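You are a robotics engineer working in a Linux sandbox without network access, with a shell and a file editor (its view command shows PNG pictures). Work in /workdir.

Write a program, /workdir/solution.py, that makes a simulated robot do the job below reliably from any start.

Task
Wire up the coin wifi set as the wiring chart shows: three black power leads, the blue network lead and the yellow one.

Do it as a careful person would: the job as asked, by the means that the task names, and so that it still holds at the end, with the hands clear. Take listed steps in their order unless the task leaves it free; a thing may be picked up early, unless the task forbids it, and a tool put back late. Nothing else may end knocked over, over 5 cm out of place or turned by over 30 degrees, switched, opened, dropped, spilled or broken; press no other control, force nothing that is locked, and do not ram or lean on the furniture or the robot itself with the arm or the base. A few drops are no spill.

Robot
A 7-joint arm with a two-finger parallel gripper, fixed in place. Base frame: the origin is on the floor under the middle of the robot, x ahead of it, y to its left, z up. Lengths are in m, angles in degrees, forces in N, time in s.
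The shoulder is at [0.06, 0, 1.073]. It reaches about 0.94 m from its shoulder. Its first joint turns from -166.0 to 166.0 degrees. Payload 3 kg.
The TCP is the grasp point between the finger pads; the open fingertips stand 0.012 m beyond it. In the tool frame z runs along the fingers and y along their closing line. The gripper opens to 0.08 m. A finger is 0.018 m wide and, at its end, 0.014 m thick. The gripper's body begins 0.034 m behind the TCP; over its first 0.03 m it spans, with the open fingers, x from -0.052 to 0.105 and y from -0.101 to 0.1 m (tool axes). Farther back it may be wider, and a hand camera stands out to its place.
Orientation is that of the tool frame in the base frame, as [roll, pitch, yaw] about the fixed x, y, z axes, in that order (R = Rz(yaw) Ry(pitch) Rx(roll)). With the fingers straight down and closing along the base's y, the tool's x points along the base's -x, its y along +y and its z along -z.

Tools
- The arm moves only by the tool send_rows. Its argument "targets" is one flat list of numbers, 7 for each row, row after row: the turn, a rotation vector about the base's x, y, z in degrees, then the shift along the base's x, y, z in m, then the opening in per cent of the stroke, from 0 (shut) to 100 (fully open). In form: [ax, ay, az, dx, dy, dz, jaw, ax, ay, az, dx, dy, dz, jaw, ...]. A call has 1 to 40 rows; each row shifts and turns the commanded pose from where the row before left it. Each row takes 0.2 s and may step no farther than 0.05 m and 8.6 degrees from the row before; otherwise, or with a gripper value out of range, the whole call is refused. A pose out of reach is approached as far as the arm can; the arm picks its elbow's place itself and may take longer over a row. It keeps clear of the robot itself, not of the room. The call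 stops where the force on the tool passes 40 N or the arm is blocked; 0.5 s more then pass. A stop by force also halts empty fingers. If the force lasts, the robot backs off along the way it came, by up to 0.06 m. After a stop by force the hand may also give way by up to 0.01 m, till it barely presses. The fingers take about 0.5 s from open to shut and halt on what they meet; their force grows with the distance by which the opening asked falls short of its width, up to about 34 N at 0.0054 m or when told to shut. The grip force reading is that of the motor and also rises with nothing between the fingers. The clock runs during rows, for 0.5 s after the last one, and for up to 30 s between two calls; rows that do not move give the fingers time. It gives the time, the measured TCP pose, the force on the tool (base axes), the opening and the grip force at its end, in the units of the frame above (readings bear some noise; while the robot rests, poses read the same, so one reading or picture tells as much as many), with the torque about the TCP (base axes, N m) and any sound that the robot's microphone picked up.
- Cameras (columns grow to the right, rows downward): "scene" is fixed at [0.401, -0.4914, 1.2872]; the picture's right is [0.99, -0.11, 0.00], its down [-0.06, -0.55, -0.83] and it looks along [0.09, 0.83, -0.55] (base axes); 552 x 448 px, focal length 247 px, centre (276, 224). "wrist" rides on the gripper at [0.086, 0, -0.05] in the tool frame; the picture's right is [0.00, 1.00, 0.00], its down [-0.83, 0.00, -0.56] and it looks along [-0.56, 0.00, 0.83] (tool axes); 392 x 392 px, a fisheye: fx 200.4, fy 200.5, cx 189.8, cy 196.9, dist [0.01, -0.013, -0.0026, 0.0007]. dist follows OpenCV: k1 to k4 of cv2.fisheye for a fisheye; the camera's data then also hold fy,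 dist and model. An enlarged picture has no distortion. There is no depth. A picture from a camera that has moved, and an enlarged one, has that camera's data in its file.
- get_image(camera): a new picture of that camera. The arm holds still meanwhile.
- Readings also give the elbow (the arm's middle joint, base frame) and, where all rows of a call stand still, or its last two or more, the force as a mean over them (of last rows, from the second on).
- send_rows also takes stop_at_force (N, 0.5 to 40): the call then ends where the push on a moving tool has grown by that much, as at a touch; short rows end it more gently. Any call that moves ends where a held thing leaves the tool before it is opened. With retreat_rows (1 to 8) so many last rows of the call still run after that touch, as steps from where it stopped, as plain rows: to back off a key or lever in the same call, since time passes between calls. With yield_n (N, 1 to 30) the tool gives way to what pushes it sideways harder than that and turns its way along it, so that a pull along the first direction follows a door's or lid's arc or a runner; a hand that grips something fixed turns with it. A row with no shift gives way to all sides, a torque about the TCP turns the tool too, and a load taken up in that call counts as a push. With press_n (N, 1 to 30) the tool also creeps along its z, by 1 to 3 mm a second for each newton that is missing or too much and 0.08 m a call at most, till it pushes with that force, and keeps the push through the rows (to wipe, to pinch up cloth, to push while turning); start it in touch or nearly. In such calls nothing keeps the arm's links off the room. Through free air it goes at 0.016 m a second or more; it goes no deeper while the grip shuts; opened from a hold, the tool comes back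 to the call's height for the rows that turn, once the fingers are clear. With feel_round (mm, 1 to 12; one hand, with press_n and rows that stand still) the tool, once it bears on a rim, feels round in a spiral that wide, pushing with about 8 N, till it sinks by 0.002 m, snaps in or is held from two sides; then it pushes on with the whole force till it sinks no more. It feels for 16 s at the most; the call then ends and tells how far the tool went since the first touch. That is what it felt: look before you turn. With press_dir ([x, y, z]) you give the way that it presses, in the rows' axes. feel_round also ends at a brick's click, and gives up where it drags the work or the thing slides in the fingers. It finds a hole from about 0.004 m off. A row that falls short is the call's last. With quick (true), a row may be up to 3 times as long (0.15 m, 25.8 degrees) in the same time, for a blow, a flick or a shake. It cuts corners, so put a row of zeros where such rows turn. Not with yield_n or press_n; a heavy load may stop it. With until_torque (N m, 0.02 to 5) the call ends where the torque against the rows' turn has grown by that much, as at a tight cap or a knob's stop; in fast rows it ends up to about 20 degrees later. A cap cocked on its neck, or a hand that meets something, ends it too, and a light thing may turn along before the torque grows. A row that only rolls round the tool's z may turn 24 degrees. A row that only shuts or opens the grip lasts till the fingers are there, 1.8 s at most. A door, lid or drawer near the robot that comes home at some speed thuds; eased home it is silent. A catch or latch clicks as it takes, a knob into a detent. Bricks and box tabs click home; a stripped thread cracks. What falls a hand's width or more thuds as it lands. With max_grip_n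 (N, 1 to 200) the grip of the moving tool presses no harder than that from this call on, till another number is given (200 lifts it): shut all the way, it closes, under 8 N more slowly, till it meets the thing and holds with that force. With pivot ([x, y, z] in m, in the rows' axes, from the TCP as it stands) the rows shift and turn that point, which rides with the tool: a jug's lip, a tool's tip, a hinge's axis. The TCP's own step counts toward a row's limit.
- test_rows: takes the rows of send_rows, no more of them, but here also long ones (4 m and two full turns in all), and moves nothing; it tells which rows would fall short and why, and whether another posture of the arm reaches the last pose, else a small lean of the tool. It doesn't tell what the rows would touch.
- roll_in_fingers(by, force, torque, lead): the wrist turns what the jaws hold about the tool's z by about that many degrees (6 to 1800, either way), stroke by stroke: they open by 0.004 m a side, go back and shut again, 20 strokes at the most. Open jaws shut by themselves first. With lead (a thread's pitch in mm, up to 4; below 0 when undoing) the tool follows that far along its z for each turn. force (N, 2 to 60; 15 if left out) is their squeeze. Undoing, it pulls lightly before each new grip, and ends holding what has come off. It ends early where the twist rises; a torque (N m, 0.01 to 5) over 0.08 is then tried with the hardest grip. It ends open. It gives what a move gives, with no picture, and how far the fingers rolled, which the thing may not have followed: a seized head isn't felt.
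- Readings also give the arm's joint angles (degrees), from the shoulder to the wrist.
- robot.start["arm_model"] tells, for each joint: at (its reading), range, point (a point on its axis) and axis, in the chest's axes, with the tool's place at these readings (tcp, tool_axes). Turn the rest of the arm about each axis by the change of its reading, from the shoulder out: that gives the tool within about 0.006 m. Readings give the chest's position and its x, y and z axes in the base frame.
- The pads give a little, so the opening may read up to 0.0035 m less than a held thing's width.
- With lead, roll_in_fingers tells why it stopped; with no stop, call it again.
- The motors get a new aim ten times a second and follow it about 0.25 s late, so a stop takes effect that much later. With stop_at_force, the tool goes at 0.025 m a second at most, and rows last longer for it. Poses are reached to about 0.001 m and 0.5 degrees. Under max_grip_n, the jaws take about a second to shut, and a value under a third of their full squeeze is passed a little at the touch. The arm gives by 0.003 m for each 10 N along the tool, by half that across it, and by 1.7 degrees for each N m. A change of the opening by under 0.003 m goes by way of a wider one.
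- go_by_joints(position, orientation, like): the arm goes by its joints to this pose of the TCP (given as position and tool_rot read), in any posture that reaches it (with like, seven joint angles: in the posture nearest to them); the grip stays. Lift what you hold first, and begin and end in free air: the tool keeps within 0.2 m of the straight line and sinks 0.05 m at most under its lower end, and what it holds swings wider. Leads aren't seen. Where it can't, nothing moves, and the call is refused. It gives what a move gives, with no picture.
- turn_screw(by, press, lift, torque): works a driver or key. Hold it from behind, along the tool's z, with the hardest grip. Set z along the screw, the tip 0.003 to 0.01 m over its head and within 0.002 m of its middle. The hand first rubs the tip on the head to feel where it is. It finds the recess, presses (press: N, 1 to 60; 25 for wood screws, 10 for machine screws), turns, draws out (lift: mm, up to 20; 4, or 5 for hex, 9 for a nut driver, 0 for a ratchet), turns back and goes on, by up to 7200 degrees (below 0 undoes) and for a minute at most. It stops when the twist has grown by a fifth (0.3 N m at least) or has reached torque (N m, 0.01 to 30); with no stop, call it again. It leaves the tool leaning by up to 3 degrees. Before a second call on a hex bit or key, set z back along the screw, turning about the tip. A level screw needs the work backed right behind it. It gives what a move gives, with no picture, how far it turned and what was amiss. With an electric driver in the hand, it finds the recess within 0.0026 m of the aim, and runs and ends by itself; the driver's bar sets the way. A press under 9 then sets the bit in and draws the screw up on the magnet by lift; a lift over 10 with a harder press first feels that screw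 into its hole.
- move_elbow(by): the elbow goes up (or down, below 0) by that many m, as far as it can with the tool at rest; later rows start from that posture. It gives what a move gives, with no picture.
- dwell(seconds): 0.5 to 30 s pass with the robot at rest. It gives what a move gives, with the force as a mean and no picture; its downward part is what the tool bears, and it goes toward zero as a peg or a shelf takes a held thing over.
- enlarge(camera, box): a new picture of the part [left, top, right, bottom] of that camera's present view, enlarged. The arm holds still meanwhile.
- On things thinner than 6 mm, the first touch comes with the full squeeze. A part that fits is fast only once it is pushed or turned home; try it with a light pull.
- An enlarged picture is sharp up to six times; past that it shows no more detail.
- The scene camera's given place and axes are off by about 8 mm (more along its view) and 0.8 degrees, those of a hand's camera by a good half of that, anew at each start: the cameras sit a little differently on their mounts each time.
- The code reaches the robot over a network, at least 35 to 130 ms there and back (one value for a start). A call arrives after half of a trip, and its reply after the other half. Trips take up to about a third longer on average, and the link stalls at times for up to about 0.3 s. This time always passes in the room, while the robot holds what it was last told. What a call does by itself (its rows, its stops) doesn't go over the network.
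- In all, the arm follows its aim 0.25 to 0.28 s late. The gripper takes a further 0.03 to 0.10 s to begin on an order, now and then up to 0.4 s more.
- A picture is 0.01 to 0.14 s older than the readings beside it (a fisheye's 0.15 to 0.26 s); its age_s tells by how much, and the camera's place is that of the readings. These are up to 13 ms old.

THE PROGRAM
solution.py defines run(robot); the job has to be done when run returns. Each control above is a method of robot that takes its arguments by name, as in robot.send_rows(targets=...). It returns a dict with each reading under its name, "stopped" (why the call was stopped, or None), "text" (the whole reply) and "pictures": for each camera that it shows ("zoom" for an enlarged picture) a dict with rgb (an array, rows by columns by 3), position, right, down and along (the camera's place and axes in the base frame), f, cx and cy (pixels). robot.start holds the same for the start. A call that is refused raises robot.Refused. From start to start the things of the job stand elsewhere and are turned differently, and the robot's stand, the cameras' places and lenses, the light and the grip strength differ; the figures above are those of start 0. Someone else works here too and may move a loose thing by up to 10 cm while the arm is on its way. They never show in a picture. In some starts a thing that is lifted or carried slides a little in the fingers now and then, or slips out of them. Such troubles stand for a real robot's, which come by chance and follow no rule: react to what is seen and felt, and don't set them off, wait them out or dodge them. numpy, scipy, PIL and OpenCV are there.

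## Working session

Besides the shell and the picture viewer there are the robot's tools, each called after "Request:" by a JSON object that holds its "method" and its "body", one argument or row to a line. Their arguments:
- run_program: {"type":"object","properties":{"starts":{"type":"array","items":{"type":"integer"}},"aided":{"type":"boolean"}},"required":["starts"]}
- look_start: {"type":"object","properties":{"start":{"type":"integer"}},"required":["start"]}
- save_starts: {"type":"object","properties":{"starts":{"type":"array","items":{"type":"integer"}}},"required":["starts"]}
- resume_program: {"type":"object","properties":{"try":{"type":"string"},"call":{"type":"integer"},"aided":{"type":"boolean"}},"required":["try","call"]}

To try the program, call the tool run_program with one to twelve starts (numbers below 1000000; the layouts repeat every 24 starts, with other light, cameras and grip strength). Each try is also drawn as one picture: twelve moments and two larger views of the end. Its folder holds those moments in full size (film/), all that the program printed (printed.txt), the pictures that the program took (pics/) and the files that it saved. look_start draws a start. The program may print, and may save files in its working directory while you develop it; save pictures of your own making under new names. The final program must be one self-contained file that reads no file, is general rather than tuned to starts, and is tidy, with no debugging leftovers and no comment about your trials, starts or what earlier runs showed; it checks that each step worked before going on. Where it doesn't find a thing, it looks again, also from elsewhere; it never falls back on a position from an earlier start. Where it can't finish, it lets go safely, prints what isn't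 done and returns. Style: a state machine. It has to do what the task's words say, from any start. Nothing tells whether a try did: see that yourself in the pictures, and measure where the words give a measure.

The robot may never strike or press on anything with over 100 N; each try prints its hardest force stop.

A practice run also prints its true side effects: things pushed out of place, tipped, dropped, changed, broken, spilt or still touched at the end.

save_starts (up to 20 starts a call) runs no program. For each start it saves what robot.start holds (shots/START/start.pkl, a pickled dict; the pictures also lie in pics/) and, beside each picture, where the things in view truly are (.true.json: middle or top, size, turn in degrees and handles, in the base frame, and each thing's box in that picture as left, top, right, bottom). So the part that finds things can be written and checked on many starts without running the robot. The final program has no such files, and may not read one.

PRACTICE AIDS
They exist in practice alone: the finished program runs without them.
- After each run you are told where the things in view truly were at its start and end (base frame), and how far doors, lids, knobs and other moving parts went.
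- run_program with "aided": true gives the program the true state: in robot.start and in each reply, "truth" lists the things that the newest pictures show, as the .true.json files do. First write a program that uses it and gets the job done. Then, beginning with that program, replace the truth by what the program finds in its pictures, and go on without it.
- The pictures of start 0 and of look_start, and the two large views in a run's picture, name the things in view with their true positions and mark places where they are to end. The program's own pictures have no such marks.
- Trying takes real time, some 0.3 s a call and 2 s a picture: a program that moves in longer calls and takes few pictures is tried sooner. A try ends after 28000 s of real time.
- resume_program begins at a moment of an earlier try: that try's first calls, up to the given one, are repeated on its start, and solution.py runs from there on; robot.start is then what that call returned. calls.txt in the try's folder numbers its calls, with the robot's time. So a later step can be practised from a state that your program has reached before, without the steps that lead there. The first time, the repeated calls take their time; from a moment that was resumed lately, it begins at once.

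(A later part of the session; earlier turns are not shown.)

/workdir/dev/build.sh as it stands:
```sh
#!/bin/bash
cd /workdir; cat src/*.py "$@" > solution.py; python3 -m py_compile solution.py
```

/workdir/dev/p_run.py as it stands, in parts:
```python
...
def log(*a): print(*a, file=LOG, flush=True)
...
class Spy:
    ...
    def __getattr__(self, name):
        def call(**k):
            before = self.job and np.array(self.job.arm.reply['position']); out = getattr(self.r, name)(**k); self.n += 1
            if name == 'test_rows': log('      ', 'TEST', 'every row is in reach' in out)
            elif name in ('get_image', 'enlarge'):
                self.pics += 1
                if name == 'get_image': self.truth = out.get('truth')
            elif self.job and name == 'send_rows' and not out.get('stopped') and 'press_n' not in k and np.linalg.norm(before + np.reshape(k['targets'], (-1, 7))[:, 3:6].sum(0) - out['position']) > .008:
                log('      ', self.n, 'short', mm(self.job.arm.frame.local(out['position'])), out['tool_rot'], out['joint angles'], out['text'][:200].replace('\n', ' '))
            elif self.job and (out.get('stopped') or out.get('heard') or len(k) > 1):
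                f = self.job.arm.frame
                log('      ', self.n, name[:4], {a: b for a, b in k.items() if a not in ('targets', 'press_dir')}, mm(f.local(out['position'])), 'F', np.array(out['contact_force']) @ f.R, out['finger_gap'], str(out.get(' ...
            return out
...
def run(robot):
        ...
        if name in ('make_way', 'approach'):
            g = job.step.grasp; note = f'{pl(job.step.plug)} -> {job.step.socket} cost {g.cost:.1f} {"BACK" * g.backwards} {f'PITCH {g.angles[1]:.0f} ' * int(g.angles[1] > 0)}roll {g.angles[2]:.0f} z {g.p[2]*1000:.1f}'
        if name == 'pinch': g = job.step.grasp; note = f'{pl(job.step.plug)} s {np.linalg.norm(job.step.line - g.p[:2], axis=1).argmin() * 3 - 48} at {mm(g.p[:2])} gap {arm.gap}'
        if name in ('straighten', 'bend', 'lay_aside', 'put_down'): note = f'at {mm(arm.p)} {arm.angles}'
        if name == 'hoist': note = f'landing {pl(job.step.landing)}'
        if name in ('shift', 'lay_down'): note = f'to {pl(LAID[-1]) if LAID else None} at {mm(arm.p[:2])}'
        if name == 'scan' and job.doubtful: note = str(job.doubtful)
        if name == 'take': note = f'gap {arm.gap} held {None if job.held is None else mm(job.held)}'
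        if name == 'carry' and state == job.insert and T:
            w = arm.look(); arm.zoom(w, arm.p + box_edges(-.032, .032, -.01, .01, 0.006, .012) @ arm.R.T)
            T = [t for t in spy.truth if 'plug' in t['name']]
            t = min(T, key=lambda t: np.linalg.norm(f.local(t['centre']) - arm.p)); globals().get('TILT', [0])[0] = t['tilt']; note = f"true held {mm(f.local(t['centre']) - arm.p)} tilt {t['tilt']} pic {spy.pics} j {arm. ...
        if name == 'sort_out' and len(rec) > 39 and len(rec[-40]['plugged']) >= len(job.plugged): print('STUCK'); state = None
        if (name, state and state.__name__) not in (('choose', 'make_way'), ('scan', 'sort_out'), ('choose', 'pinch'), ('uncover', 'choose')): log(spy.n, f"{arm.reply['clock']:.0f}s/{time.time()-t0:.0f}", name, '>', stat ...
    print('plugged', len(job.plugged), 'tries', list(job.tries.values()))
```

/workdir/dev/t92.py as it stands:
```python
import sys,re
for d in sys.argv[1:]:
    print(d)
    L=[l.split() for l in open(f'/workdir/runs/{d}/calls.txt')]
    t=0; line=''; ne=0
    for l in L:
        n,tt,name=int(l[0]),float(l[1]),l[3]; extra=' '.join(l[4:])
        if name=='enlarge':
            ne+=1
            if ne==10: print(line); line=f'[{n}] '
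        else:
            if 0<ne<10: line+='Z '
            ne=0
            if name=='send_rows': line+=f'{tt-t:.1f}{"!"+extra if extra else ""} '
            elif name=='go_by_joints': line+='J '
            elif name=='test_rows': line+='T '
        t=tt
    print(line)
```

Request:
{"method": "resume_program", "body": {
  "try": "058_start3022",
  "call": 493,
  "aided": true
}}

```text
start 3022: the program ran to its end; ended at 780 s after 56 calls; force stops 0; side effects: none; picture: runs/060_start3022/film.png
truly, at the start (base frame, m): power lead middle [0.559, 0.49, 0.742]; power plug middle [0.529, 0.341, 0.746], turned 158.0 degrees; power plug middle [0.566, 0.326, 0.746], turned 158.0 degrees; power lead middle [0.487, 0.011, 0.743]; power plug middle [0.385, 0.137, 0.746], turned 20.0 degrees; power plug middle [0.426, 0.158, 0.746], turned 41.0 degrees; power lead middle [0.332, 0.455, 0.742]; power plug middle [0.344, 0.294, 0.746], turned -168.0 degrees; power plug middle [0.383, 0.302, 0.746], turned -168.0 degrees; blue network lead middle [0.495, 0.359, 0.742]; blue network plug middle [0.536, 0.215, 0.746], turned -173.0 degrees; blue network plug middle [0.576, 0.22, 0.746], turned -173.0 degrees; yellow network lead middle [0.469, 0.12, 0.743]; yellow network plug middle [0.442, 0.231, 0.746], turned 3.0 degrees; yellow network plug middle [0.482, 0.232, 0.746], turned 2.0 degrees
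truly, at the end (base frame, m): power lead middle [0.531, 0.241, 0.752]; power plug middle [0.596, 0.36, 0.765], turned -91.0 degrees; power plug middle [0.596, 0.145, 0.765], turned 90.0 degrees; power lead middle [0.516, 0.072, 0.759]; power plug middle [0.596, -0.148, 0.765], turned -91.0 degrees; power plug middle [0.596, 0.31, 0.766], turned -90.0 degrees; power lead middle [0.47, 0.397, 0.75]; power plug middle [0.596, 0.535, 0.766], turned -90.0 degrees; power plug middle [0.596, 0.26, 0.766], turned -90.0 degrees; blue network lead middle [0.482, 0.292, 0.752]; blue network plug middle [0.598, 0.475, 0.766], turned 90.0 degrees; blue network plug middle [0.598, 0.085, 0.765], turned 90.0 degrees; yellow network lead middle [0.49, -0.024, 0.755]; yellow network plug middle [0.598, 0.025, 0.766], turned -90.0 degrees; yellow network plug middle [0.597, -0.092, 0.766], turned -90.0 degrees
plugged 10 tries [33, 33, 33, 33, 34]
```

```bash
cd /workdir; cp old/clean_o.py solution.py; cut -c1-230 runs/060*/log.txt; cat runs/060*/printed.txt
```

```text
13 703s/7 sort_out > choose yel(-127,-255,-59|0.90) | in ['hub 24 V', 'aerial 24 V', 'hub 9 V', 'modem 9 V', 'hub 5 V', 'timer 5 V', 'modem LAN', 'timer NET IN', 'timer NET OUT'] margin 0.0
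13 703s/7 make_way > approach yel(-127,-255,-59|0.90) -> aerial LAN cost 0.0  roll 0 z 13.6
17 710s/11 approach > take yel(-127,-256,-59|0.90) -> aerial LAN cost 0.0  roll 0 z 13.6
       23 send {'stop_at_force': 3} [-128.  -254.    13.2] F [-0.8  1.   0.1] 0.0227  
       24 send {'max_grip_n': 8} [-128.  -254.    13.2] F [ 0.1 -0.9 -0.1] 0.0149  
       25 send {'max_grip_n': 200} [-128.  -254.    13.2] F [-0.4 -0.2  0.1] 0.0142  
26 722s/17 take > carry gap 0.0142 held [ 2.2  0.  -7.2]
35 731s/29 carry > insert true held [  2.9   0.1 -15.8] tilt 123 pic 15 j [-12.1, 28.5, 1.7, 131.2, -2.7, 20.3, -8.0]
       36 send {'stop_at_force': 16} [ -19.9 -177.4   30.8] F [-2.4 -0.7  0.6] 0.0143 stopped in row 16: the force on the tool changed by as much as was asked; the commanded po 
       37 send {'press_n': 18, 'feel_round': 4} [ -12.4 -177.1   36.2] F [-1.6 -0.3  0. ] 0.0143 stopped in row 10: it sank and bears again, or is held from two sides; the commanded pose  
       38 send {'press_n': 18, 'feel_round': 7} [ -10.8 -177.4   37.8] F [-0.   0.1 -0.8] 0.0142 stopped in row 10: it sank and bears again, or is held from two sides; the commanded pose  snap
38 766s/67 insert > try_hold 
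       39 send {'press_n': 3} [ -10.8 -177.4   37.7] F [ 3.9 -1.2 -2. ] 0.0142  
       40 send {'stop_at_force': 14} [ -10.8 -177.4   37.8] F [-0.8  0.2  0.5] 0.0142 stopped in row 7: the force on the tool changed by as much as was asked; the commanded pos 
40 770s/69 try_hold > leave_in 
       41 send {'max_grip_n': 200} [ -10.8 -177.4   37.7] F [ 0.4  0.  -0.1] 0.023  
       43 send {'max_grip_n': 200} [ -10.5 -177.4   74.8] F [-0.3 -0.5 -0.8] 0.0801  
43 774s/71 leave_in > scan 
56 779s/78 sort_out > choose  | in ['hub 24 V', 'aerial 24 V', 'hub 9 V', 'modem 9 V', 'hub 5 V', 'timer 5 V', 'modem LAN', 'timer NET IN', 'timer NET OUT', 'aerial LAN'] margin 0.0
56 779s/78 choose > finish 
56 779s/78 finish > None 
plugged 10 tries [33, 33, 33, 33, 34]
```

```bash
cd /workdir && sed -e "s/if name == 'carry' and state == job.insert and T:/if False:/" dev/p_run.py > dev/p_run2.py && python3 - <<'E'
p='/workdir/dev/p_run2.py'; s=open(p).read()
s=s.replace("            if name == 'test_rows': log(","            if name != 'test_rows' and 'its limit' in out['text']: log('LIMIT', self.n, name, {a: b for a, b in k.items() if a != 'targets'}, out['text'].replace('\\n', ' ')[:700])\n            if name == 'test_rows': log(")
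open(p,'w').write(s)
E
dev/build.sh dev/p_run2.py
```

```text
(no output)
```

Request:
{"method": "run_program", "body": {
  "starts": [3016,3022,3023,2003,3040,3046,3047,3064,3070,3071,3035,3088],
  "aided": true
}}

```text
start 3016: the program ran to its end; ended at 584 s after 481 calls; force stops 0; side effects: none; picture: runs/061_start3016/film.png
truly, at the start (base frame, m): power lead middle [0.136, 0.722, 0.742]; power plug middle [0.196, 0.572, 0.746], turned -151.0 degrees; power plug middle [0.231, 0.592, 0.746], turned -151.0 degrees; power lead middle [0.458, 0.218, 0.742]; power plug middle [0.352, 0.34, 0.746], turned 34.0 degrees; power plug middle [0.385, 0.362, 0.746], turned 34.0 degrees; power lead middle [0.174, 0.547, 0.745]; power plug middle [0.308, 0.46, 0.746], turned -114.0 degrees; power plug middle [0.324, 0.497, 0.746], turned -114.0 degrees; blue network lead middle [0.08, 0.563, 0.742]; blue network plug middle [0.207, 0.468, 0.746], turned -119.0 degrees; blue network plug middle [0.227, 0.503, 0.746], turned -119.0 degrees; yellow network lead middle [0.481, 0.318, 0.743]; yellow network plug middle [0.417, 0.412, 0.746], turned 24.0 degrees; yellow network plug middle [0.453, 0.429, 0.746], turned 24.0 degrees
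truly, at the end (base frame, m): power lead middle [0.165, 0.627, 0.75]; power plug middle [0.343, 0.57, 0.765], turned -47.0 degrees; power plug middle [0.149, 0.764, 0.766], turned -45.0 degrees; power lead middle [0.402, 0.372, 0.75]; power plug middle [0.308, 0.605, 0.766], turned -44.0 degrees; power plug middle [0.632, 0.282, 0.766], turned -45.0 degrees; power lead middle [0.226, 0.538, 0.749]; power plug middle [0.425, 0.489, 0.766], turned -46.0 degrees; power plug middle [0.273, 0.641, 0.766], turned -45.0 degrees; blue network lead middle [0.246, 0.505, 0.751]; blue network plug middle [0.469, 0.448, 0.767], turned -45.0 degrees; blue network plug middle [0.193, 0.723, 0.765], turned -45.0 degrees; yellow network lead middle [0.474, 0.29, 0.751]; yellow network plug middle [0.511, 0.405, 0.766], turned -45.0 degrees; yellow network plug middle [0.594, 0.323, 0.766], turned -45.0 degrees
plugged 10 tries [2, 3, 2, 3, 2]

start 3022: the program ran to its end; ended at 835 s after 581 calls; force stops 0; side effects: none; picture: runs/061_start3022/film.png
truly, at the start (base frame, m): power lead middle [0.559, 0.49, 0.742]; power plug middle [0.529, 0.341, 0.746], turned 158.0 degrees; power plug middle [0.566, 0.326, 0.746], turned 158.0 degrees; power lead middle [0.487, 0.011, 0.743]; power plug middle [0.385, 0.137, 0.746], turned 20.0 degrees; power plug middle [0.426, 0.158, 0.746], turned 41.0 degrees; power lead middle [0.332, 0.455, 0.742]; power plug middle [0.344, 0.294, 0.746], turned -168.0 degrees; power plug middle [0.383, 0.302, 0.746], turned -168.0 degrees; blue network lead middle [0.495, 0.359, 0.742]; blue network plug middle [0.536, 0.215, 0.746], turned -173.0 degrees; blue network plug middle [0.576, 0.22, 0.746], turned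 -173.0 degrees; yellow network lead middle [0.469, 0.12, 0.743]; yellow network plug middle [0.442, 0.231, 0.746], turned 3.0 degrees; yellow network plug middle [0.482, 0.232, 0.746], turned 2.0 degrees
truly, at the end (base frame, m): power lead middle [0.456, 0.283, 0.756]; power plug middle [0.596, 0.145, 0.766], turned 90.0 degrees; power plug middle [0.596, 0.36, 0.765], turned -90.0 degrees; power lead middle [0.502, 0.078, 0.764]; power plug middle [0.596, -0.148, 0.766], turned -91.0 degrees; power plug middle [0.596, 0.31, 0.766], turned -89.0 degrees; power lead middle [0.468, 0.398, 0.75]; power plug middle [0.596, 0.535, 0.766], turned -90.0 degrees; power plug middle [0.596, 0.261, 0.767], turned -92.0 degrees; blue network lead middle [0.488, 0.261, 0.751]; blue network plug middle [0.598, 0.085, 0.766], turned -90.0 degrees; blue network plug middle [0.598, 0.475, 0.766], turned -90.0 degrees; yellow network lead middle [0.519, -0.033, 0.754]; yellow network plug middle [0.598, 0.025, 0.766], turned 90.0 degrees; yellow network plug middle [0.598, -0.092, 0.766], turned -90.0 degrees
plugged 10 tries [2, 2, 3, 3, 4]

start 3023: the program ran to its end; ended at 735 s after 562 calls; force stops 0; side effects: none; picture: runs/061_start3023/film.png
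truly, at the start (base frame, m): power lead middle [0.358, 0.589, 0.742]; power lead middle [0.48, 0.216, 0.741]; power plug middle [0.435, 0.371, 0.746], turned 9.0 degrees; power lead middle [0.178, 0.503, 0.742]; power plug middle [0.297, 0.394, 0.746], turned -125.0 degrees; power plug middle [0.32, 0.427, 0.746], turned -125.0 degrees; blue network lead middle [0.146, 0.64, 0.742]; blue network plug middle [0.275, 0.548, 0.746], turned -118.0 degrees; blue network plug middle [0.294, 0.584, 0.746], turned -118.0 degrees; yellow network lead middle [0.526, 0.452, 0.743]; yellow network plug middle [0.412, 0.45, 0.746], turned 81.0 degrees; yellow network plug middle [0.418, 0.489, 0.746], turned 81.0 degrees
truly, at the end (base frame, m): power lead middle [0.441, 0.43, 0.76]; power plug middle [0.414, 0.639, 0.766], turned -42.0 degrees; power plug middle [0.567, 0.489, 0.766], turned -45.0 degrees; power lead middle [0.545, 0.375, 0.749]; power plug middle [0.45, 0.605, 0.766], turned -44.0 degrees; power plug middle [0.773, 0.282, 0.766], turned -46.0 degrees; power lead middle [0.303, 0.58, 0.751]; power plug middle [0.291, 0.764, 0.766], turned -43.0 degrees; power plug middle [0.485, 0.57, 0.766], turned -46.0 degrees; blue network lead middle [0.393, 0.502, 0.748]; blue network plug middle [0.61, 0.447, 0.766], turned -45.0 degrees; blue network plug middle [0.334, 0.723, 0.766], turned -45.0 degrees; yellow network lead middle [0.613, 0.324, 0.764]; yellow network plug middle [0.736, 0.322, 0.766], turned -45.0 degrees; yellow network plug middle [0.653, 0.405, 0.765], turned -44.0 degrees
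plugged 10 tries [2, 2, 3, 2, 6]

start 2003: the program ran to its end; ended at 705 s after 555 calls; force stops 0; side effects: none; picture: runs/061_start2003/film.png
truly, at the start (base frame, m): power lead middle [0.137, 0.555, 0.746]; power plug middle [0.267, 0.464, 0.746], turned 52.0 degrees; power plug middle [0.288, 0.5, 0.746], turned 68.0 degrees; power lead middle [0.442, 0.249, 0.742]; power plug middle [0.348, 0.381, 0.746], turned 29.0 degrees; power plug middle [0.383, 0.4, 0.746], turned 29.0 degrees; power lead middle [0.204, 0.378, 0.742]; power plug middle [0.312, 0.276, 0.746], turned -148.0 degrees; power plug middle [0.346, 0.297, 0.746], turned -148.0 degrees; blue network lead middle [0.081, 0.568, 0.743]; blue network plug middle [0.166, 0.43, 0.746], turned -141.0 degrees; blue network plug middle [0.176, 0.45, 0.746], turned -141.0 degrees; yellow network lead middle [0.488, 0.212, 0.744]; yellow network plug middle [0.409, 0.294, 0.746], turned 34.0 degrees; yellow network plug middle [0.443, 0.316, 0.746], turned 34.0 degrees
truly, at the end (base frame, m): power lead middle [0.192, 0.472, 0.751]; power plug middle [0.379, 0.464, 0.766], turned 135.0 degrees; power plug middle [0.185, 0.658, 0.766], turned 137.0 degrees; power lead middle [0.438, 0.27, 0.751]; power plug middle [0.344, 0.499, 0.766], turned -44.0 degrees; power plug middle [0.667, 0.176, 0.766], turned -45.0 degrees; power lead middle [0.29, 0.343, 0.748]; power plug middle [0.46, 0.383, 0.765], turned -45.0 degrees; power plug middle [0.308, 0.535, 0.765], turned -45.0 degrees; blue network lead middle [0.294, 0.409, 0.76]; blue network plug middle [0.228, 0.617, 0.766], turned -45.0 degrees; blue network plug middle [0.504, 0.341, 0.767], turned -45.0 degrees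; yellow network lead middle [0.512, 0.18, 0.752]; yellow network plug middle [0.546, 0.299, 0.767], turned -45.0 degrees; yellow network plug middle [0.629, 0.217, 0.766], turned -47.0 degrees
plugged 10 tries [2, 2, 2, 7, 2]

start 3040: the program ran to its end; ended at 665 s after 532 calls; force stops 0; side effects: none; picture: runs/061_start3040/film.png
truly, at the start (base frame, m): power lead middle [0.136, 0.722, 0.742]; power plug middle [0.196, 0.572, 0.746], turned -151.0 degrees; power plug middle [0.231, 0.592, 0.746], turned -151.0 degrees; power lead middle [0.458, 0.218, 0.742]; power plug middle [0.352, 0.34, 0.746], turned 34.0 degrees; power plug middle [0.385, 0.362, 0.746], turned 34.0 degrees; power lead middle [0.174, 0.547, 0.745]; power plug middle [0.308, 0.46, 0.746], turned -114.0 degrees; power plug middle [0.324, 0.497, 0.746], turned -114.0 degrees; blue network lead middle [0.08, 0.563, 0.742]; blue network plug middle [0.207, 0.468, 0.746], turned -119.0 degrees; blue network plug middle [0.227, 0.503, 0.746], turned -119.0 degrees; yellow network lead middle [0.481, 0.318, 0.743]; yellow network plug middle [0.417, 0.412, 0.746], turned 24.0 degrees; yellow network plug middle [0.453, 0.429, 0.746], turned 24.0 degrees
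truly, at the end (base frame, m): power lead middle [0.161, 0.609, 0.752]; power plug middle [0.343, 0.57, 0.766], turned -45.0 degrees; power plug middle [0.149, 0.765, 0.766], turned -45.0 degrees; power lead middle [0.402, 0.372, 0.75]; power plug middle [0.308, 0.605, 0.766], turned -44.0 degrees; power plug middle [0.632, 0.282, 0.765], turned -46.0 degrees; power lead middle [0.223, 0.52, 0.749]; power plug middle [0.425, 0.489, 0.765], turned -46.0 degrees; power plug middle [0.273, 0.641, 0.766], turned -45.0 degrees; blue network lead middle [0.26, 0.517, 0.754]; blue network plug middle [0.193, 0.724, 0.766], turned -45.0 degrees; blue network plug middle [0.469, 0.448, 0.766], turned -45.0 degrees; yellow network lead middle [0.48, 0.328, 0.752]; yellow network plug middle [0.593, 0.323, 0.765], turned -47.0 degrees; yellow network plug middle [0.511, 0.405, 0.766], turned -45.0 degrees
plugged 10 tries [2, 3, 2, 4, 2]

start 3046: the program ran to its end; ended at 745 s after 534 calls; force stops 0; side effects: none; picture: runs/061_start3046/film.png
truly, at the start (base frame, m): power lead middle [0.559, 0.49, 0.742]; power plug middle [0.529, 0.341, 0.746], turned 158.0 degrees; power plug middle [0.566, 0.326, 0.746], turned 158.0 degrees; power lead middle [0.487, 0.011, 0.743]; power plug middle [0.385, 0.137, 0.746], turned 20.0 degrees; power plug middle [0.426, 0.158, 0.746], turned 41.0 degrees; power lead middle [0.332, 0.455, 0.742]; power plug middle [0.344, 0.294, 0.746], turned -168.0 degrees; power plug middle [0.383, 0.302, 0.746], turned -168.0 degrees; blue network lead middle [0.495, 0.359, 0.742]; blue network plug middle [0.536, 0.215, 0.746], turned -173.0 degrees; blue network plug middle [0.576, 0.22, 0.746], turned -173.0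 degrees; yellow network lead middle [0.469, 0.12, 0.743]; yellow network plug middle [0.442, 0.231, 0.746], turned 3.0 degrees; yellow network plug middle [0.482, 0.232, 0.746], turned 2.0 degrees
truly, at the end (base frame, m): power lead middle [0.462, 0.213, 0.767]; power plug middle [0.596, 0.36, 0.766], turned -91.0 degrees; power plug middle [0.596, 0.145, 0.766], turned 90.0 degrees; power lead middle [0.521, 0.081, 0.762]; power plug middle [0.596, -0.148, 0.766], turned -91.0 degrees; power plug middle [0.596, 0.31, 0.766], turned 91.0 degrees; power lead middle [0.468, 0.396, 0.75]; power plug middle [0.596, 0.535, 0.766], turned -89.0 degrees; power plug middle [0.596, 0.26, 0.767], turned -90.0 degrees; blue network lead middle [0.516, 0.259, 0.768]; blue network plug middle [0.598, 0.475, 0.766], turned -89.0 degrees; blue network plug middle [0.598, 0.085, 0.766], turned -90.0 degrees; yellow network lead middle [0.497, -0.011, 0.756]; yellow network plug middle [0.598, -0.092, 0.766], turned -90.0 degrees; yellow network plug middle [0.598, 0.025, 0.766], turned -90.0 degrees
plugged 10 tries [3, 2, 2, 3, 2]

start 3047: the program ran to its end; ended at 929 s after 704 calls; force stops 0; side effects: none; picture: runs/061_start3047/film.png
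truly, at the start (base frame, m): power lead middle [0.358, 0.589, 0.742]; power lead middle [0.48, 0.216, 0.741]; power plug middle [0.435, 0.371, 0.746], turned 9.0 degrees; power plug middle [0.475, 0.377, 0.746], turned 9.0 degrees; power lead middle [0.178, 0.503, 0.742]; power plug middle [0.297, 0.394, 0.746], turned -125.0 degrees; power plug middle [0.32, 0.427, 0.746], turned -125.0 degrees; blue network lead middle [0.146, 0.64, 0.742]; blue network plug middle [0.275, 0.548, 0.746], turned -118.0 degrees; blue network plug middle [0.294, 0.584, 0.746], turned -118.0 degrees; yellow network lead middle [0.526, 0.452, 0.743]; yellow network plug middle [0.412, 0.45, 0.746], turned 81.0 degrees; yellow network plug middle [0.418, 0.489, 0.746], turned 81.0 degrees
truly, at the end (base frame, m): power lead middle [0.396, 0.479, 0.749]; power plug middle [0.414, 0.641, 0.766], turned -45.0 degrees; power plug middle [0.567, 0.489, 0.766], turned -44.0 degrees; power lead middle [0.546, 0.376, 0.748]; power plug middle [0.45, 0.605, 0.766], turned -44.0 degrees; power plug middle [0.774, 0.282, 0.766], turned -46.0 degrees; power lead middle [0.299, 0.578, 0.749]; power plug middle [0.291, 0.764, 0.766], turned -44.0 degrees; power plug middle [0.485, 0.57, 0.765], turned -46.0 degrees; blue network lead middle [0.445, 0.5, 0.76]; blue network plug middle [0.334, 0.722, 0.766], turned -42.0 degrees; blue network plug middle [0.61, 0.448, 0.766], turned -45.0 degrees; yellow network lead middle [0.619, 0.3, 0.756]; yellow network plug middle [0.653, 0.405, 0.766], turned -45.0 degrees; yellow network plug middle [0.735, 0.322, 0.766], turned -45.0 degrees
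plugged 10 tries [2, 2, 5, 8, 2]

start 3064: the program ran to its end; ended at 586 s after 504 calls; force stops 0; side effects: none; picture: runs/061_start3064/film.png
truly, at the start (base frame, m): power lead middle [0.136, 0.722, 0.742]; power plug middle [0.196, 0.572, 0.746], turned -151.0 degrees; power plug middle [0.231, 0.592, 0.746], turned -151.0 degrees; power lead middle [0.458, 0.218, 0.742]; power plug middle [0.352, 0.34, 0.746], turned 34.0 degrees; power plug middle [0.385, 0.362, 0.746], turned 34.0 degrees; power lead middle [0.174, 0.547, 0.745]; power plug middle [0.308, 0.46, 0.746], turned -114.0 degrees; power plug middle [0.324, 0.497, 0.746], turned -114.0 degrees; blue network lead middle [0.08, 0.563, 0.742]; blue network plug middle [0.207, 0.468, 0.746], turned -119.0 degrees; blue network plug middle [0.227, 0.503, 0.746], turned -119.0 degrees; yellow network lead middle [0.481, 0.318, 0.743]; yellow network plug middle [0.417, 0.412, 0.746], turned 24.0 degrees; yellow network plug middle [0.453, 0.429, 0.746], turned 24.0 degrees
truly, at the end (base frame, m): power lead middle [0.166, 0.624, 0.75]; power plug middle [0.343, 0.57, 0.766], turned -46.0 degrees; power plug middle [0.149, 0.765, 0.766], turned -45.0 degrees; power lead middle [0.4, 0.374, 0.75]; power plug middle [0.308, 0.605, 0.765], turned -45.0 degrees; power plug middle [0.632, 0.282, 0.765], turned -46.0 degrees; power lead middle [0.226, 0.536, 0.75]; power plug middle [0.425, 0.489, 0.766], turned -45.0 degrees; power plug middle [0.273, 0.641, 0.766], turned -45.0 degrees; blue network lead middle [0.248, 0.505, 0.751]; blue network plug middle [0.469, 0.448, 0.767], turned -45.0 degrees; blue network plug middle [0.193, 0.724, 0.766], turned -45.0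 degrees; yellow network lead middle [0.474, 0.29, 0.751]; yellow network plug middle [0.511, 0.405, 0.766], turned -45.0 degrees; yellow network plug middle [0.594, 0.323, 0.766], turned -45.0 degrees
plugged 10 tries [2, 3, 2, 3, 2]

start 3070: the program ran to its end; ended at 799 s after 587 calls; force stops 0; side effects: none; picture: runs/061_start3070/film.png
truly, at the start (base frame, m): power lead middle [0.559, 0.489, 0.742]; power plug middle [0.529, 0.341, 0.746], turned 158.0 degrees; power plug middle [0.566, 0.326, 0.746], turned 158.0 degrees; power lead middle [0.487, 0.011, 0.743]; power plug middle [0.386, 0.137, 0.746], turned 20.0 degrees; power plug middle [0.426, 0.158, 0.746], turned 41.0 degrees; power lead middle [0.333, 0.455, 0.742]; power plug middle [0.344, 0.293, 0.746], turned -168.0 degrees; power plug middle [0.383, 0.301, 0.746], turned -168.0 degrees; blue network lead middle [0.495, 0.359, 0.742]; blue network plug middle [0.536, 0.215, 0.746], turned -173.0 degrees; blue network plug middle [0.576, 0.22, 0.746], turned -173.0 degrees; yellow network lead middle [0.469, 0.12, 0.743]; yellow network plug middle [0.442, 0.231, 0.746], turned 3.0 degrees; yellow network plug middle [0.482, 0.232, 0.746], turned 2.0 degrees
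truly, at the end (base frame, m): power lead middle [0.498, 0.204, 0.777]; power plug middle [0.596, 0.36, 0.766], turned -90.0 degrees; power plug middle [0.596, 0.144, 0.766], turned 93.0 degrees; power lead middle [0.527, 0.073, 0.76]; power plug middle [0.596, -0.148, 0.766], turned -91.0 degrees; power plug middle [0.596, 0.309, 0.766], turned -90.0 degrees; power lead middle [0.469, 0.397, 0.75]; power plug middle [0.596, 0.535, 0.766], turned -90.0 degrees; power plug middle [0.596, 0.26, 0.766], turned -91.0 degrees; blue network lead middle [0.49, 0.259, 0.749]; blue network plug middle [0.598, 0.085, 0.766], turned -91.0 degrees; blue network plug middle [0.598, 0.475, 0.766], turned -89.0 degrees; yellow network lead middle [0.506, -0.003, 0.751]; yellow network plug middle [0.598, -0.092, 0.765], turned 88.0 degrees; yellow network plug middle [0.598, 0.025, 0.766], turned -90.0 degrees
plugged 10 tries [2, 2, 2, 3, 4]

start 3071: the program ran to its end; ended at 712 s after 539 calls; force stops 0; side effects: none; picture: runs/061_start3071/film.png
truly, at the start (base frame, m): power lead middle [0.358, 0.589, 0.742]; power plug middle [0.492, 0.494, 0.746], turned -100.0 degrees; power plug middle [0.5, 0.534, 0.746], turned -100.0 degrees; power lead middle [0.48, 0.216, 0.741]; power plug middle [0.435, 0.371, 0.746], turned 9.0 degrees; power plug middle [0.475, 0.377, 0.746], turned 9.0 degrees; power lead middle [0.178, 0.503, 0.742]; power plug middle [0.297, 0.394, 0.746], turned -125.0 degrees; power plug middle [0.32, 0.427, 0.746], turned -125.0 degrees; blue network lead middle [0.146, 0.64, 0.742]; blue network plug middle [0.275, 0.548, 0.746], turned -118.0 degrees; blue network plug middle [0.294, 0.584, 0.746], turned -118.0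 degrees; yellow network lead middle [0.526, 0.452, 0.743]; yellow network plug middle [0.412, 0.45, 0.746], turned 81.0 degrees; yellow network plug middle [0.418, 0.489, 0.746], turned 81.0 degrees
truly, at the end (base frame, m): power lead middle [0.387, 0.493, 0.757]; power plug middle [0.415, 0.641, 0.766], turned -45.0 degrees; power plug middle [0.567, 0.489, 0.766], turned -45.0 degrees; power lead middle [0.545, 0.375, 0.748]; power plug middle [0.45, 0.605, 0.766], turned -45.0 degrees; power plug middle [0.774, 0.282, 0.766], turned -46.0 degrees; power lead middle [0.3, 0.576, 0.749]; power plug middle [0.291, 0.764, 0.766], turned -44.0 degrees; power plug middle [0.485, 0.57, 0.765], turned -46.0 degrees; blue network lead middle [0.424, 0.521, 0.755]; blue network plug middle [0.334, 0.723, 0.766], turned -44.0 degrees; blue network plug middle [0.61, 0.448, 0.766], turned -45.0 degrees; yellow network lead middle [0.618, 0.302, 0.755]; yellow network plug middle [0.653, 0.405, 0.766], turned -45.0 degrees; yellow network plug middle [0.735, 0.323, 0.766], turned -45.0 degrees
plugged 10 tries [2, 2, 3, 4, 2]

start 3035: the program ran to its end; ended at 632 s after 508 calls; force stops 0; side effects: none; picture: runs/061_start3035/film.png
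truly, at the start (base frame, m): power lead middle [0.137, 0.555, 0.746]; power plug middle [0.267, 0.464, 0.746], turned 52.0 degrees; power plug middle [0.288, 0.5, 0.746], turned 68.0 degrees; power lead middle [0.442, 0.249, 0.742]; power plug middle [0.348, 0.381, 0.746], turned 29.0 degrees; power plug middle [0.383, 0.4, 0.746], turned 29.0 degrees; power lead middle [0.204, 0.378, 0.742]; power plug middle [0.312, 0.276, 0.746], turned -148.0 degrees; power plug middle [0.346, 0.297, 0.746], turned -148.0 degrees; blue network lead middle [0.081, 0.568, 0.743]; blue network plug middle [0.166, 0.43, 0.746], turned -141.0 degrees; blue network plug middle [0.176, 0.45, 0.746], turned -141.0 degrees; yellow network lead middle [0.488, 0.212, 0.744]; yellow network plug middle [0.409, 0.294, 0.746], turned 34.0 degrees; yellow network plug middle [0.443, 0.316, 0.746], turned 34.0 degrees
truly, at the end (base frame, m): power lead middle [0.225, 0.476, 0.752]; power plug middle [0.379, 0.464, 0.766], turned 135.0 degrees; power plug middle [0.185, 0.658, 0.765], turned 135.0 degrees; power lead middle [0.438, 0.27, 0.749]; power plug middle [0.344, 0.499, 0.766], turned -44.0 degrees; power plug middle [0.668, 0.176, 0.766], turned -45.0 degrees; power lead middle [0.295, 0.343, 0.748]; power plug middle [0.46, 0.383, 0.766], turned -45.0 degrees; power plug middle [0.308, 0.535, 0.765], turned -45.0 degrees; blue network lead middle [0.3, 0.419, 0.762]; blue network plug middle [0.228, 0.617, 0.765], turned -44.0 degrees; blue network plug middle [0.504, 0.341, 0.765], turned -45.0 degrees; yellow network lead middle [0.512, 0.18, 0.752]; yellow network plug middle [0.546, 0.299, 0.767], turned -45.0 degrees; yellow network plug middle [0.629, 0.216, 0.766],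 turned -45.0 degrees
plugged 10 tries [2, 2, 2, 3, 2]

start 3088: the program ran to its end; ended at 616 s after 496 calls; force stops 0; side effects: none; picture: runs/061_start3088/film.png
truly, at the start (base frame, m): power lead middle [0.136, 0.722, 0.742]; power plug middle [0.196, 0.572, 0.746], turned -151.0 degrees; power plug middle [0.231, 0.592, 0.746], turned -151.0 degrees; power lead middle [0.458, 0.218, 0.742]; power plug middle [0.352, 0.34, 0.746], turned 34.0 degrees; power plug middle [0.385, 0.362, 0.746], turned 34.0 degrees; power lead middle [0.174, 0.547, 0.745]; power plug middle [0.308, 0.46, 0.746], turned -114.0 degrees; power plug middle [0.324, 0.497, 0.746], turned -114.0 degrees; blue network lead middle [0.08, 0.562, 0.742]; blue network plug middle [0.207, 0.468, 0.746], turned -119.0 degrees; blue network plug middle [0.227, 0.503, 0.746], turned -119.0 degrees; yellow network lead middle [0.481, 0.318, 0.743]; yellow network plug middle [0.417, 0.412, 0.746], turned 24.0 degrees; yellow network plug middle [0.453, 0.429, 0.746], turned 24.0 degrees
truly, at the end (base frame, m): power lead middle [0.167, 0.628, 0.75]; power plug middle [0.343, 0.57, 0.766], turned -47.0 degrees; power plug middle [0.149, 0.765, 0.766], turned -45.0 degrees; power lead middle [0.401, 0.373, 0.75]; power plug middle [0.309, 0.605, 0.766], turned -44.0 degrees; power plug middle [0.632, 0.282, 0.766], turned -46.0 degrees; power lead middle [0.226, 0.539, 0.749]; power plug middle [0.425, 0.489, 0.766], turned -45.0 degrees; power plug middle [0.273, 0.641, 0.766], turned -45.0 degrees; blue network lead middle [0.247, 0.505, 0.751]; blue network plug middle [0.468, 0.448, 0.767], turned -46.0 degrees; blue network plug middle [0.193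, 0.723, 0.766], turned -45.0 degrees; yellow network lead middle [0.474, 0.29, 0.75]; yellow network plug middle [0.511, 0.405, 0.765], turned -45.0 degrees; yellow network plug middle [0.594, 0.322, 0.766], turned -45.0 degrees
plugged 10 tries [2, 3, 2, 3, 2]
```

```bash
cd /workdir; cp old/clean_o.py solution.py; grep -B9 -A5 "^LIMIT" runs/061*/log.txt | cut -c1-800 | sed 's/runs.061_start//; s/.log.txt//'
```

```text
(no output)
```

```bash
cd /workdir; cat dev/t48.py; python3 dev/t48.py 061 056; python3 dev/t92.py 061_start3016 061_start3064; grep -v "^       " runs/061_start3016/log.txt | grep -v "insert >\|try_hold >\|leave_in >\|carry >" | cut -c1-150
```

```text
exec(open('/workdir/dev/lib.py').read())
for d in sorted(sum((glob.glob(f'/workdir/runs/{r}_*') for r in sys.argv[1:]),[])):
    if not os.path.exists(d+'/rec.pkl'): continue
    rec=pickle.load(open(d+'/rec.pkl','rb'))[-1]; f=Frame(rec['o'],rec['yaw']); out=[]
    for t in rec['truth']:
        if 'plug' not in t['name']: continue
        p=f.local(t['centre']); s=min(SOCKETS,key=lambda s:abs(SOCKETS[s][1]-p[1]))
        out.append((s if p[2]>.02 else None,p[0]*1000+(2 if 'power' in t['name'] else 0),(t['yaw']-f.yaw+45)%90-45))
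    m=np.median([o[1] for o in out]); wires=[set(w) for W in CHART.values() for w in W]
    ok=len(out)==10 and all({out[k][0],out[k+1][0]} in wires for k in range(0,10,2))
    print(os.path.basename(d),'OK' if ok else 'WRONG',[(s,round(x-m,1),round(a)) for s,x,a in out if x<m-1.5 or abs(a)>5])
056_start120 OK []
056_start209 OK []
056_start298 OK []
056_start370 OK []
056_start418 OK [('hub 24 V', np.float64(0.3), -9)]
056_start442 OK []
056_start466 OK []
056_start49 OK []
056_start68 OK []
056_start71 OK []
056_start73 OK []
056_start75 OK []
061_start2003 OK []
061_start3016 OK []
061_start3022 OK []
061_start3023 OK []
061_start3035 OK []
061_start3040 OK []
061_start3046 OK []
061_start3047 OK []
061_start3064 OK []
061_start3070 OK []
061_start3071 OK []
061_start3088 OK []
061_start3016
0.8 2.6 2.7 Z 2.1 Z 3.1 Z 2.2 Z 2.0 Z 2.5 Z 3.1 
[44] 9.0 Z 1.3 1.2 0.8 3.0 0.9 1.5 1.1 1.3 4.3 1.8 0.8 1.0 0.8 0.8 4.1 1.6 1.8 1.2 1.4 1.2 3.4 J 
[82] 5.6 Z 1.4 1.2 0.8 0.8 0.8 3.0 1.2 2.7 8.3 1.0 4.1 1.2 1.6 1.4 3.7 
[113] 7.1 0.9 Z 1.5 1.4 0.8 0.8 3.0 0.8 1.6 1.0 1.5 4.6 2.4 2.0 3.8 1.6 1.8 1.2 1.4 1.4 2.6 
[149] 4.9 Z 1.4 1.4 0.8 3.0 0.8 1.6 1.0 1.4 2.0 T 2.2 2.2 3.0 2.0 0.8 4.0 1.6 2.1 1.2 1.4 1.4 2.9 
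[188] 4.4 Z 1.4 1.4 0.8 3.0 0.8 1.6 1.0 1.4 3.2 1.8 0.8 0.8 4.1 1.6 2.2 1.1 1.4 1.4 2.7 
[223] 5.0 Z 1.3 1.4 0.8 0.8 0.8 3.0 0.8 1.6 1.0 1.4 4.6 2.0 0.8 0.8 0.8 0.8 3.9 1.6 1.9 1.2 1.4 1.4 3.6 
[262] 4.3 Z 1.5 1.4 0.8 0.8 0.8 3.0 0.8 1.6 1.0 1.3 4.8 1.4 2.0 0.8 3.9 1.6 2.0 1.0 1.4 1.4 2.6 
[299] 3.7 Z 1.4 1.2 0.9 3.2 0.8 1.8 1.0 1.4 4.1 1.9 4.2 1.7 2.0 1.0 1.4 1.4 3.2 
[332] 3.5 Z 1.3 1.4 0.8 0.8 0.8 3.0 0.8 1.6 1.0 1.4 4.1 2.6 1.2 1.6 1.2 4.2 J 
[365] 3.8 Z 1.4 1.3 0.8 0.9 3.0 0.8 1.7 1.0 1.4 4.2 1.8 0.8 4.0 1.6 1.9 1.0 1.4 1.6 2.8 
[400] 5.2 Z 1.3 1.4 0.8 0.8 0.8 3.0 0.8 1.6 1.0 1.4 2.8 11.7 4.6 0.8 4.6 1.6 4.1 1.8 0.9 0.8 0.9 0.8 3.9 1.6 1.8 1.0 1.4 1.6 2.8 
[446] 4.3 Z 1.3 1.4 0.8 0.8 3.0 0.8 1.6 1.5 1.4 3.1 2.0 2.5 3.6 1.6 1.9 1.2 1.4 1.4 3.8 
[481] 
061_start3064
0.8 2.4 2.8 Z 2.1 Z 3.0 Z 2.2 Z 2.0 Z 2.5 Z 3.0 J 
[45] 9.2 Z 2.1 1.1 0.8 0.7 3.0 0.7 1.4 0.9 1.2 4.2 1.7 0.8 0.8 0.7 3.9 1.5 1.8 1.1 1.4 1.4 3.4 J 
[83] 5.9 Z 1.3 1.5 0.9 0.8 0.7 3.0 0.8 1.1 2.6 8.0 0.9 3.9 1.1 1.6 1.4 4.3 
[115] 7.8 Z 1.3 1.4 0.7 0.8 0.7 3.3 0.7 1.6 0.9 1.4 5.4 2.1 2.0 0.7 3.8 1.5 2.0 1.1 1.4 1.3 2.9 
[152] 4.9 Z 2.1 1.3 0.8 0.8 0.7 2.8 0.7 1.6 1.0 1.1 2.0 T 2.1 2.4 2.9 2.0 0.8 0.8 0.8 0.7 4.0 1.5 2.1 1.1 1.4 1.3 2.8 
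[196] 4.6 Z 1.3 1.2 0.7 0.8 0.7 3.2 1.6 0.9 1.4 3.2 1.9 0.8 0.7 0.8 0.7 3.0 3.8 1.5 1.9 1.2 1.3 1.4 2.5 
[235] 5.0 Z 1.3 1.2 0.7 3.0 0.7 1.6 1.0 1.3 4.6 1.8 0.7 0.8 0.7 0.8 3.9 1.6 1.8 1.0 1.4 1.3 3.7 
[272] 4.3 Z 1.5 1.3 0.8 0.7 0.8 3.0 0.7 1.6 0.9 1.4 4.6 1.3 2.0 0.9 0.8 0.8 3.9 1.5 1.9 1.1 1.4 1.3 2.6 
[311] 3.5 Z 1.3 1.3 0.8 0.8 2.9 0.8 1.5 1.0 1.4 4.7 2.5 0.8 0.7 0.9 0.8 3.5 2.3 1.5 2.0 1.2 1.3 1.4 3.2 
[350] 3.6 Z 1.2 1.2 0.7 0.8 0.8 2.9 0.8 1.3 1.0 1.1 4.0 3.0 0.9 1.6 1.3 4.3 
[382] 3.7 Z 1.3 1.1 0.8 0.8 0.7 3.0 0.7 1.8 1.0 1.3 4.2 2.0 0.7 0.8 0.7 4.0 1.5 1.9 1.1 1.4 1.4 2.7 
[420] 5.3 Z 1.3 1.3 0.8 0.7 3.0 0.7 1.8 0.9 1.4 2.8 11.6 4.6 0.8 4.6 1.5 4.0 1.9 0.8 0.8 0.9 0.8 3.7 1.6 1.9 1.1 1.4 1.4 2.7 
[465] 4.3 Z 1.3 1.4 0.7 0.8 0.7 3.2 0.8 1.3 1.0 1.3 3.0 1.8 0.7 0.9 0.7 0.8 4.1 1.5 2.0 1.2 1.3 1.4 3.1 
[504] 
4 4s/3 find_devices > survey 
31 27s/27 survey > scan [0.477930424556439, 0.4555316723494705, 0.7399972430397102] 45.01820428045697 [0.005168518793650953, -0.001793714641930877, 0.
44 32s/45 sort_out > uncover bla(-79,137,-69|0.84) bla(-116,122,-70|0.83) bla(-77,270,-107|0.81) bla(-115,281,-108|0.72) bla(-170,6,79|0.72) bla(-131,
44 32s/46 make_way > approach bla(-77,270,-107|0.81) -> modem 9 V cost 3.0  roll 4 z 17.2
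48 43s/52 approach > take bla(-77,270,-107|0.81) -> modem 9 V cost 2.8  roll 4 z 17.2
56 54s/60 take > carry gap 0.0104 held [  1.4   0.  -10.4]
82 81s/96 sort_out > uncover bla(-79,137,-69|0.83) bla(-116,122,-70|0.83) bla(-115,281,-108|0.71) bla(-170,6,79|0.70) bla(-131,-2,79|0.68) blu(-144,21
93 98s/108 pinch > shift bla(-115,281,-108|0.71) s 45 at [-97.1 350.6] gap 0.0035
100 118s/137 shift > scan to bla(-230,520,165|-1.84) at [-164.9  502.6]
113 123s/148 sort_out > uncover bla(-231,521,150|0.84) bla(-116,122,-69|0.84) bla(-80,160,-67|0.82) bla(-169,6,79|0.71) bla(-130,-2,79|0.69) blu(-144,
113 123s/149 make_way > approach bla(-231,521,150|0.84) -> hub 9 V cost 0.0  roll 0 z 13.6
118 133s/154 approach > take bla(-232,522,152|0.84) -> hub 9 V cost 0.0  roll 0 z 13.6
127 146s/162 take > carry gap 0.0109 held [ 1.7  0.  -6.9]
149 170s/198 sort_out > uncover bla(-116,122,-69|0.81) bla(-80,160,-66|0.72) bla(-170,6,79|0.71) bla(-131,-2,79|0.68) blu(-182,201,-74|0.84) blu(-144,
149 170s/199 make_way > approach bla(-80,160,-66|0.72) -> hub 5 V cost 2.3  roll 4 z 17.2
153 177s/202 approach > take bla(-80,161,-67|0.72) -> hub 5 V cost 3.0  roll 4 z 16.4
      SHED 1 [-100.4  161.   119.5] [-67.    0.1   0. ]
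166 196s/228 take > carry gap 0.0107 held [ -0.5   0.  -10.4]
188 218s/261 sort_out > uncover bla(-117,122,-69|0.80) bla(-170,6,79|0.70) bla(-131,-2,79|0.67) blu(-144,211,-75|0.85) blu(-182,201,-74|0.85) yel(-37,
188 218s/262 make_way > approach bla(-117,122,-69|0.80) -> timer 5 V cost 0.0  roll 0 z 13.6
192 225s/265 approach > take bla(-117,123,-69|0.80) -> timer 5 V cost 0.0  roll 0 z 13.6
200 236s/271 take > carry gap 0.0111 held [ 2.3  0.  -7.5]
223 258s/304 sort_out > uncover bla(-170,6,79|0.71) bla(-131,-2,79|0.68) blu(-144,212,-73|0.86) blu(-182,201,-74|0.84) yel(-37,-6,68|1.00) yel(-74,9,6
223 258s/304 make_way > approach bla(-131,-2,79|0.68) -> aerial 24 V cost 0.0  roll 0 z 13.6
227 266s/308 approach > take bla(-131,-2,79|0.68) -> aerial 24 V cost 0.0  roll 0 z 13.6
237 279s/315 take > carry gap 0.0107 held [ 2.1  0.  -7. ]
262 305s/349 sort_out > uncover bla(-179,-56,68|0.66) blu(-143,211,-73|0.87) blu(-182,201,-74|0.84) yel(-37,-6,68|0.99) yel(-74,9,69|0.98) | in ['mode
262 305s/349 make_way > approach bla(-179,-56,68|0.66) -> hub 24 V cost 0.0  roll 0 z 13.6
266 311s/353 approach > take bla(-179,-55,68|0.66) -> hub 24 V cost 0.0  roll 0 z 13.6
276 324s/361 take > carry gap 0.0108 held [ 2.4  0.  -8.2]
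299 348s/397 sort_out > choose blu(-144,211,-73|0.87) blu(-182,201,-74|0.85) yel(-37,-6,68|1.01) yel(-74,9,69|0.99) | in ['modem 9 V', 'hub 9 V', 'hub
299 348s/397 make_way > approach blu(-144,211,-73|0.87) -> modem LAN cost 2.2  roll 0 z 16.6
303 354s/400 approach > take blu(-143,212,-74|0.87) -> modem LAN cost 2.2  roll 0 z 16.6
311 366s/414 take > carry gap 0.0141 held [  1.6   0.  -10.4]
332 388s/454 sort_out > choose blu(-182,201,-72|0.84) yel(-37,-5,68|1.00) yel(-74,9,68|0.98) | in ['modem 9 V', 'hub 9 V', 'hub 5 V', 'timer 5 V', 'ae
332 388s/454 make_way > approach yel(-74,9,68|0.98) -> None cost 2.1  roll -4 z 17.2
336 394s/459 approach > take yel(-75,10,69|0.98) -> None cost 2.1  roll -4 z 17.2
346 407s/469 take > lay_down gap 0.0143 held [  1.7   0.  -10.6]
347 411s/479 lay_down > put_down to yel(-240,0,121|-1.71) at [-239.    -0.1]
351 418s/487 put_down > scan at [-240.6   -0.3   74.9] [120.7   0.2   0.2]
365 424s/500 sort_out > choose blu(-182,201,-72|0.85) yel(-26,22,62|1.00) yel(-240,-1,141|0.92) | in ['modem 9 V', 'hub 9 V', 'hub 5 V', 'timer 5 V', 
365 424s/500 make_way > approach blu(-182,201,-72|0.85) -> timer NET IN cost 0.0  roll 0 z 13.6
369 430s/504 approach > take blu(-182,201,-72|0.85) -> timer NET IN cost 0.0  roll 0 z 13.6
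378 443s/512 take > carry gap 0.0143 held [ 2.1  0.  -6.9]
400 465s/556 sort_out > choose yel(-26,22,62|1.00) yel(-239,-0,141|0.90) | in ['modem 9 V', 'hub 9 V', 'hub 5 V', 'timer 5 V', 'aerial 24 V', 'hub 24 
400 465s/556 make_way > approach yel(-239,-0,141|0.90) -> timer NET OUT cost 0.0  roll 0 z 13.6
404 472s/561 approach > take yel(-240,-0,140|0.90) -> timer NET OUT cost 0.0  roll 0 z 13.6
414 485s/570 take > hoist gap 0.0141 held [ 2.4  0.  -7.4]
421 515s/625 hoist > carry landing yel(-130,-310,-88|-1.22)
446 540s/664 sort_out > choose yel(-131,-277,-54|0.91) | in ['modem 9 V', 'hub 9 V', 'hub 5 V', 'timer 5 V', 'aerial 24 V', 'hub 24 V', 'modem LAN', '
446 540s/664 make_way > approach yel(-131,-277,-54|0.91) -> aerial LAN cost 0.0  roll 0 z 13.6
450 546s/669 approach > take yel(-131,-276,-54|0.91) -> aerial LAN cost 0.0  roll 0 z 13.6
459 559s/678 take > carry gap 0.0141 held [ 2.   0.  -7.5]
481 582s/713 sort_out > choose  | in ['modem 9 V', 'hub 9 V', 'hub 5 V', 'timer 5 V', 'aerial 24 V', 'hub 24 V', 'modem LAN', 'timer NET IN', 'timer N
481 582s/713 choose > finish 
481 582s/713 finish > None 
```

```bash
cd /workdir; awk '{d=$2-t; t=$2; if ((NR>=196&&NR<=204)||(NR>=318&&NR<=324)||(NR>=346&&NR<=356)) printf "%s:%.1f ", $1, d}' runs/058_start3016/calls.txt; echo; awk '{d=$2-t; t=$2; if ((NR>=512&&NR<=532)) printf "%s:%.1f%s ", $1, d, substr($4,1,2)}' runs/058_start3023/calls.txt; echo; cmp solution.py old/clean_o.py && cmp solution.py runs/058_start3016/solution.py && echo same
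```

```text
196:0.9 197:0.8 198:0.8 199:0.8 200:3.1 201:3.8 202:1.6 203:1.9 204:1.0 318:0.8 319:0.8 320:2.8 321:4.8 322:1.6 323:2.0 324:1.2 346:0.8 347:0.8 348:0.8 349:3.0 350:1.0 351:0.8 352:1.8 353:1.0 354:1.2 355:4.1 356:2.4 
512:1.4se 513:3.0se 514:0.8se 515:1.6se 516:1.0se 517:1.4se 518:1.8se 519:0.1te 520:2.0se 521:1.6dw 522:1.8se 523:4.5se 524:4.7se 525:0.8se 526:2.6se 527:1.0se 528:1.8se 529:1.4se 530:4.6se 531:1.2se 532:1.1dw 
same
```

```bash
cd /workdir && cat > solution.py <<'E'
def run(robot):
    print(robot.start.get("text", "")[:900])
E
```

```text
(no output)
```

Request:
{"method": "resume_program", "body": {
  "try": "058_start3016",
  "call": 320
}}

```text
start 3016: the program ran to its end; ended at 378 s after 0 calls; force stops 0; side effects: lead net blue b is still touched; picture: runs/062_start3016/film.png
truly, at the start (base frame, m): power lead middle [0.136, 0.722, 0.742]; power plug middle [0.196, 0.572, 0.746], turned -151.0 degrees; power plug middle [0.231, 0.592, 0.746], turned -151.0 degrees; power lead middle [0.458, 0.218, 0.742]; power plug middle [0.352, 0.34, 0.746], turned 34.0 degrees; power plug middle [0.385, 0.362, 0.746], turned 34.0 degrees; power lead middle [0.174, 0.547, 0.745]; power plug middle [0.308, 0.46, 0.746], turned -114.0 degrees; power plug middle [0.324, 0.497, 0.746], turned -114.0 degrees; blue network lead middle [0.08, 0.563, 0.742]; blue network plug middle [0.207, 0.468, 0.746], turned -119.0 degrees; blue network plug middle [0.227, 0.503, 0.746], turned -119.0 degrees; yellow network lead middle [0.481, 0.318, 0.743]; yellow network plug middle [0.417, 0.412, 0.746], turned 24.0 degrees; yellow network plug middle [0.453, 0.429, 0.746], turned 24.0 degrees
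truly, at the end (base frame, m): power lead middle [0.17, 0.62, 0.75]; power plug middle [0.343, 0.57, 0.766], turned -45.0 degrees; power plug middle [0.149, 0.764, 0.766], turned -45.0 degrees; power lead middle [0.401, 0.374, 0.751]; power plug middle [0.308, 0.606, 0.766], turned -45.0 degrees; power plug middle [0.632, 0.282, 0.765], turned -45.0 degrees; power lead middle [0.218, 0.528, 0.75]; power plug middle [0.425, 0.489, 0.766], turned -45.0 degrees; power plug middle [0.273, 0.641, 0.765], turned -45.0 degrees; blue network lead middle [0.068, 0.566, 0.746]; blue network plug middle [0.208, 0.467, 0.746], turned -109.0 degrees; blue network plug middle [0.185, 0.713, 0.765], turned -46.0 degrees; yellow network lead middle [0.481, 0.318, 0.743]; yellow network plug middle [0.417, 0.412, 0.746], turned 24.0 degrees; yellow network plug middle [0.453, 0.429, 0.746], turned 24.0 degrees; wiring chart middle [0.433, 0.873, 0.873], turned -54.0 degrees
clock: 378.1
position: [0.1833, 0.7117, 0.7716]
tool_rot: [-179.8, -0.4, -135.3]
contact_force: [-1.2, -2.6, 0.4]
ft_torque: [-0.04, -0.02, -0.02]
finger_gap: 0.0142
grip_force: 29.4
joint angles: [73.9, 54.7, 7.9, 80.3, -8.8, 46.1, 40.1]
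elbow: [0.1342, 0.295, 1.1871]
joints allow a turn about the tool's z of: [100.0, -270.0]
chest position: [-0.0, -0.0, 1.0731]
chest axes: [[1.0, 0.0, 0.0], [0.0, 1.0, 0.0001], [0.0, -0.0001, 1.0]]
stopped in row 11: the force on the tool changed by as much as was asked; the commanded pose now lies on the row's line, as far along as the tool got
```

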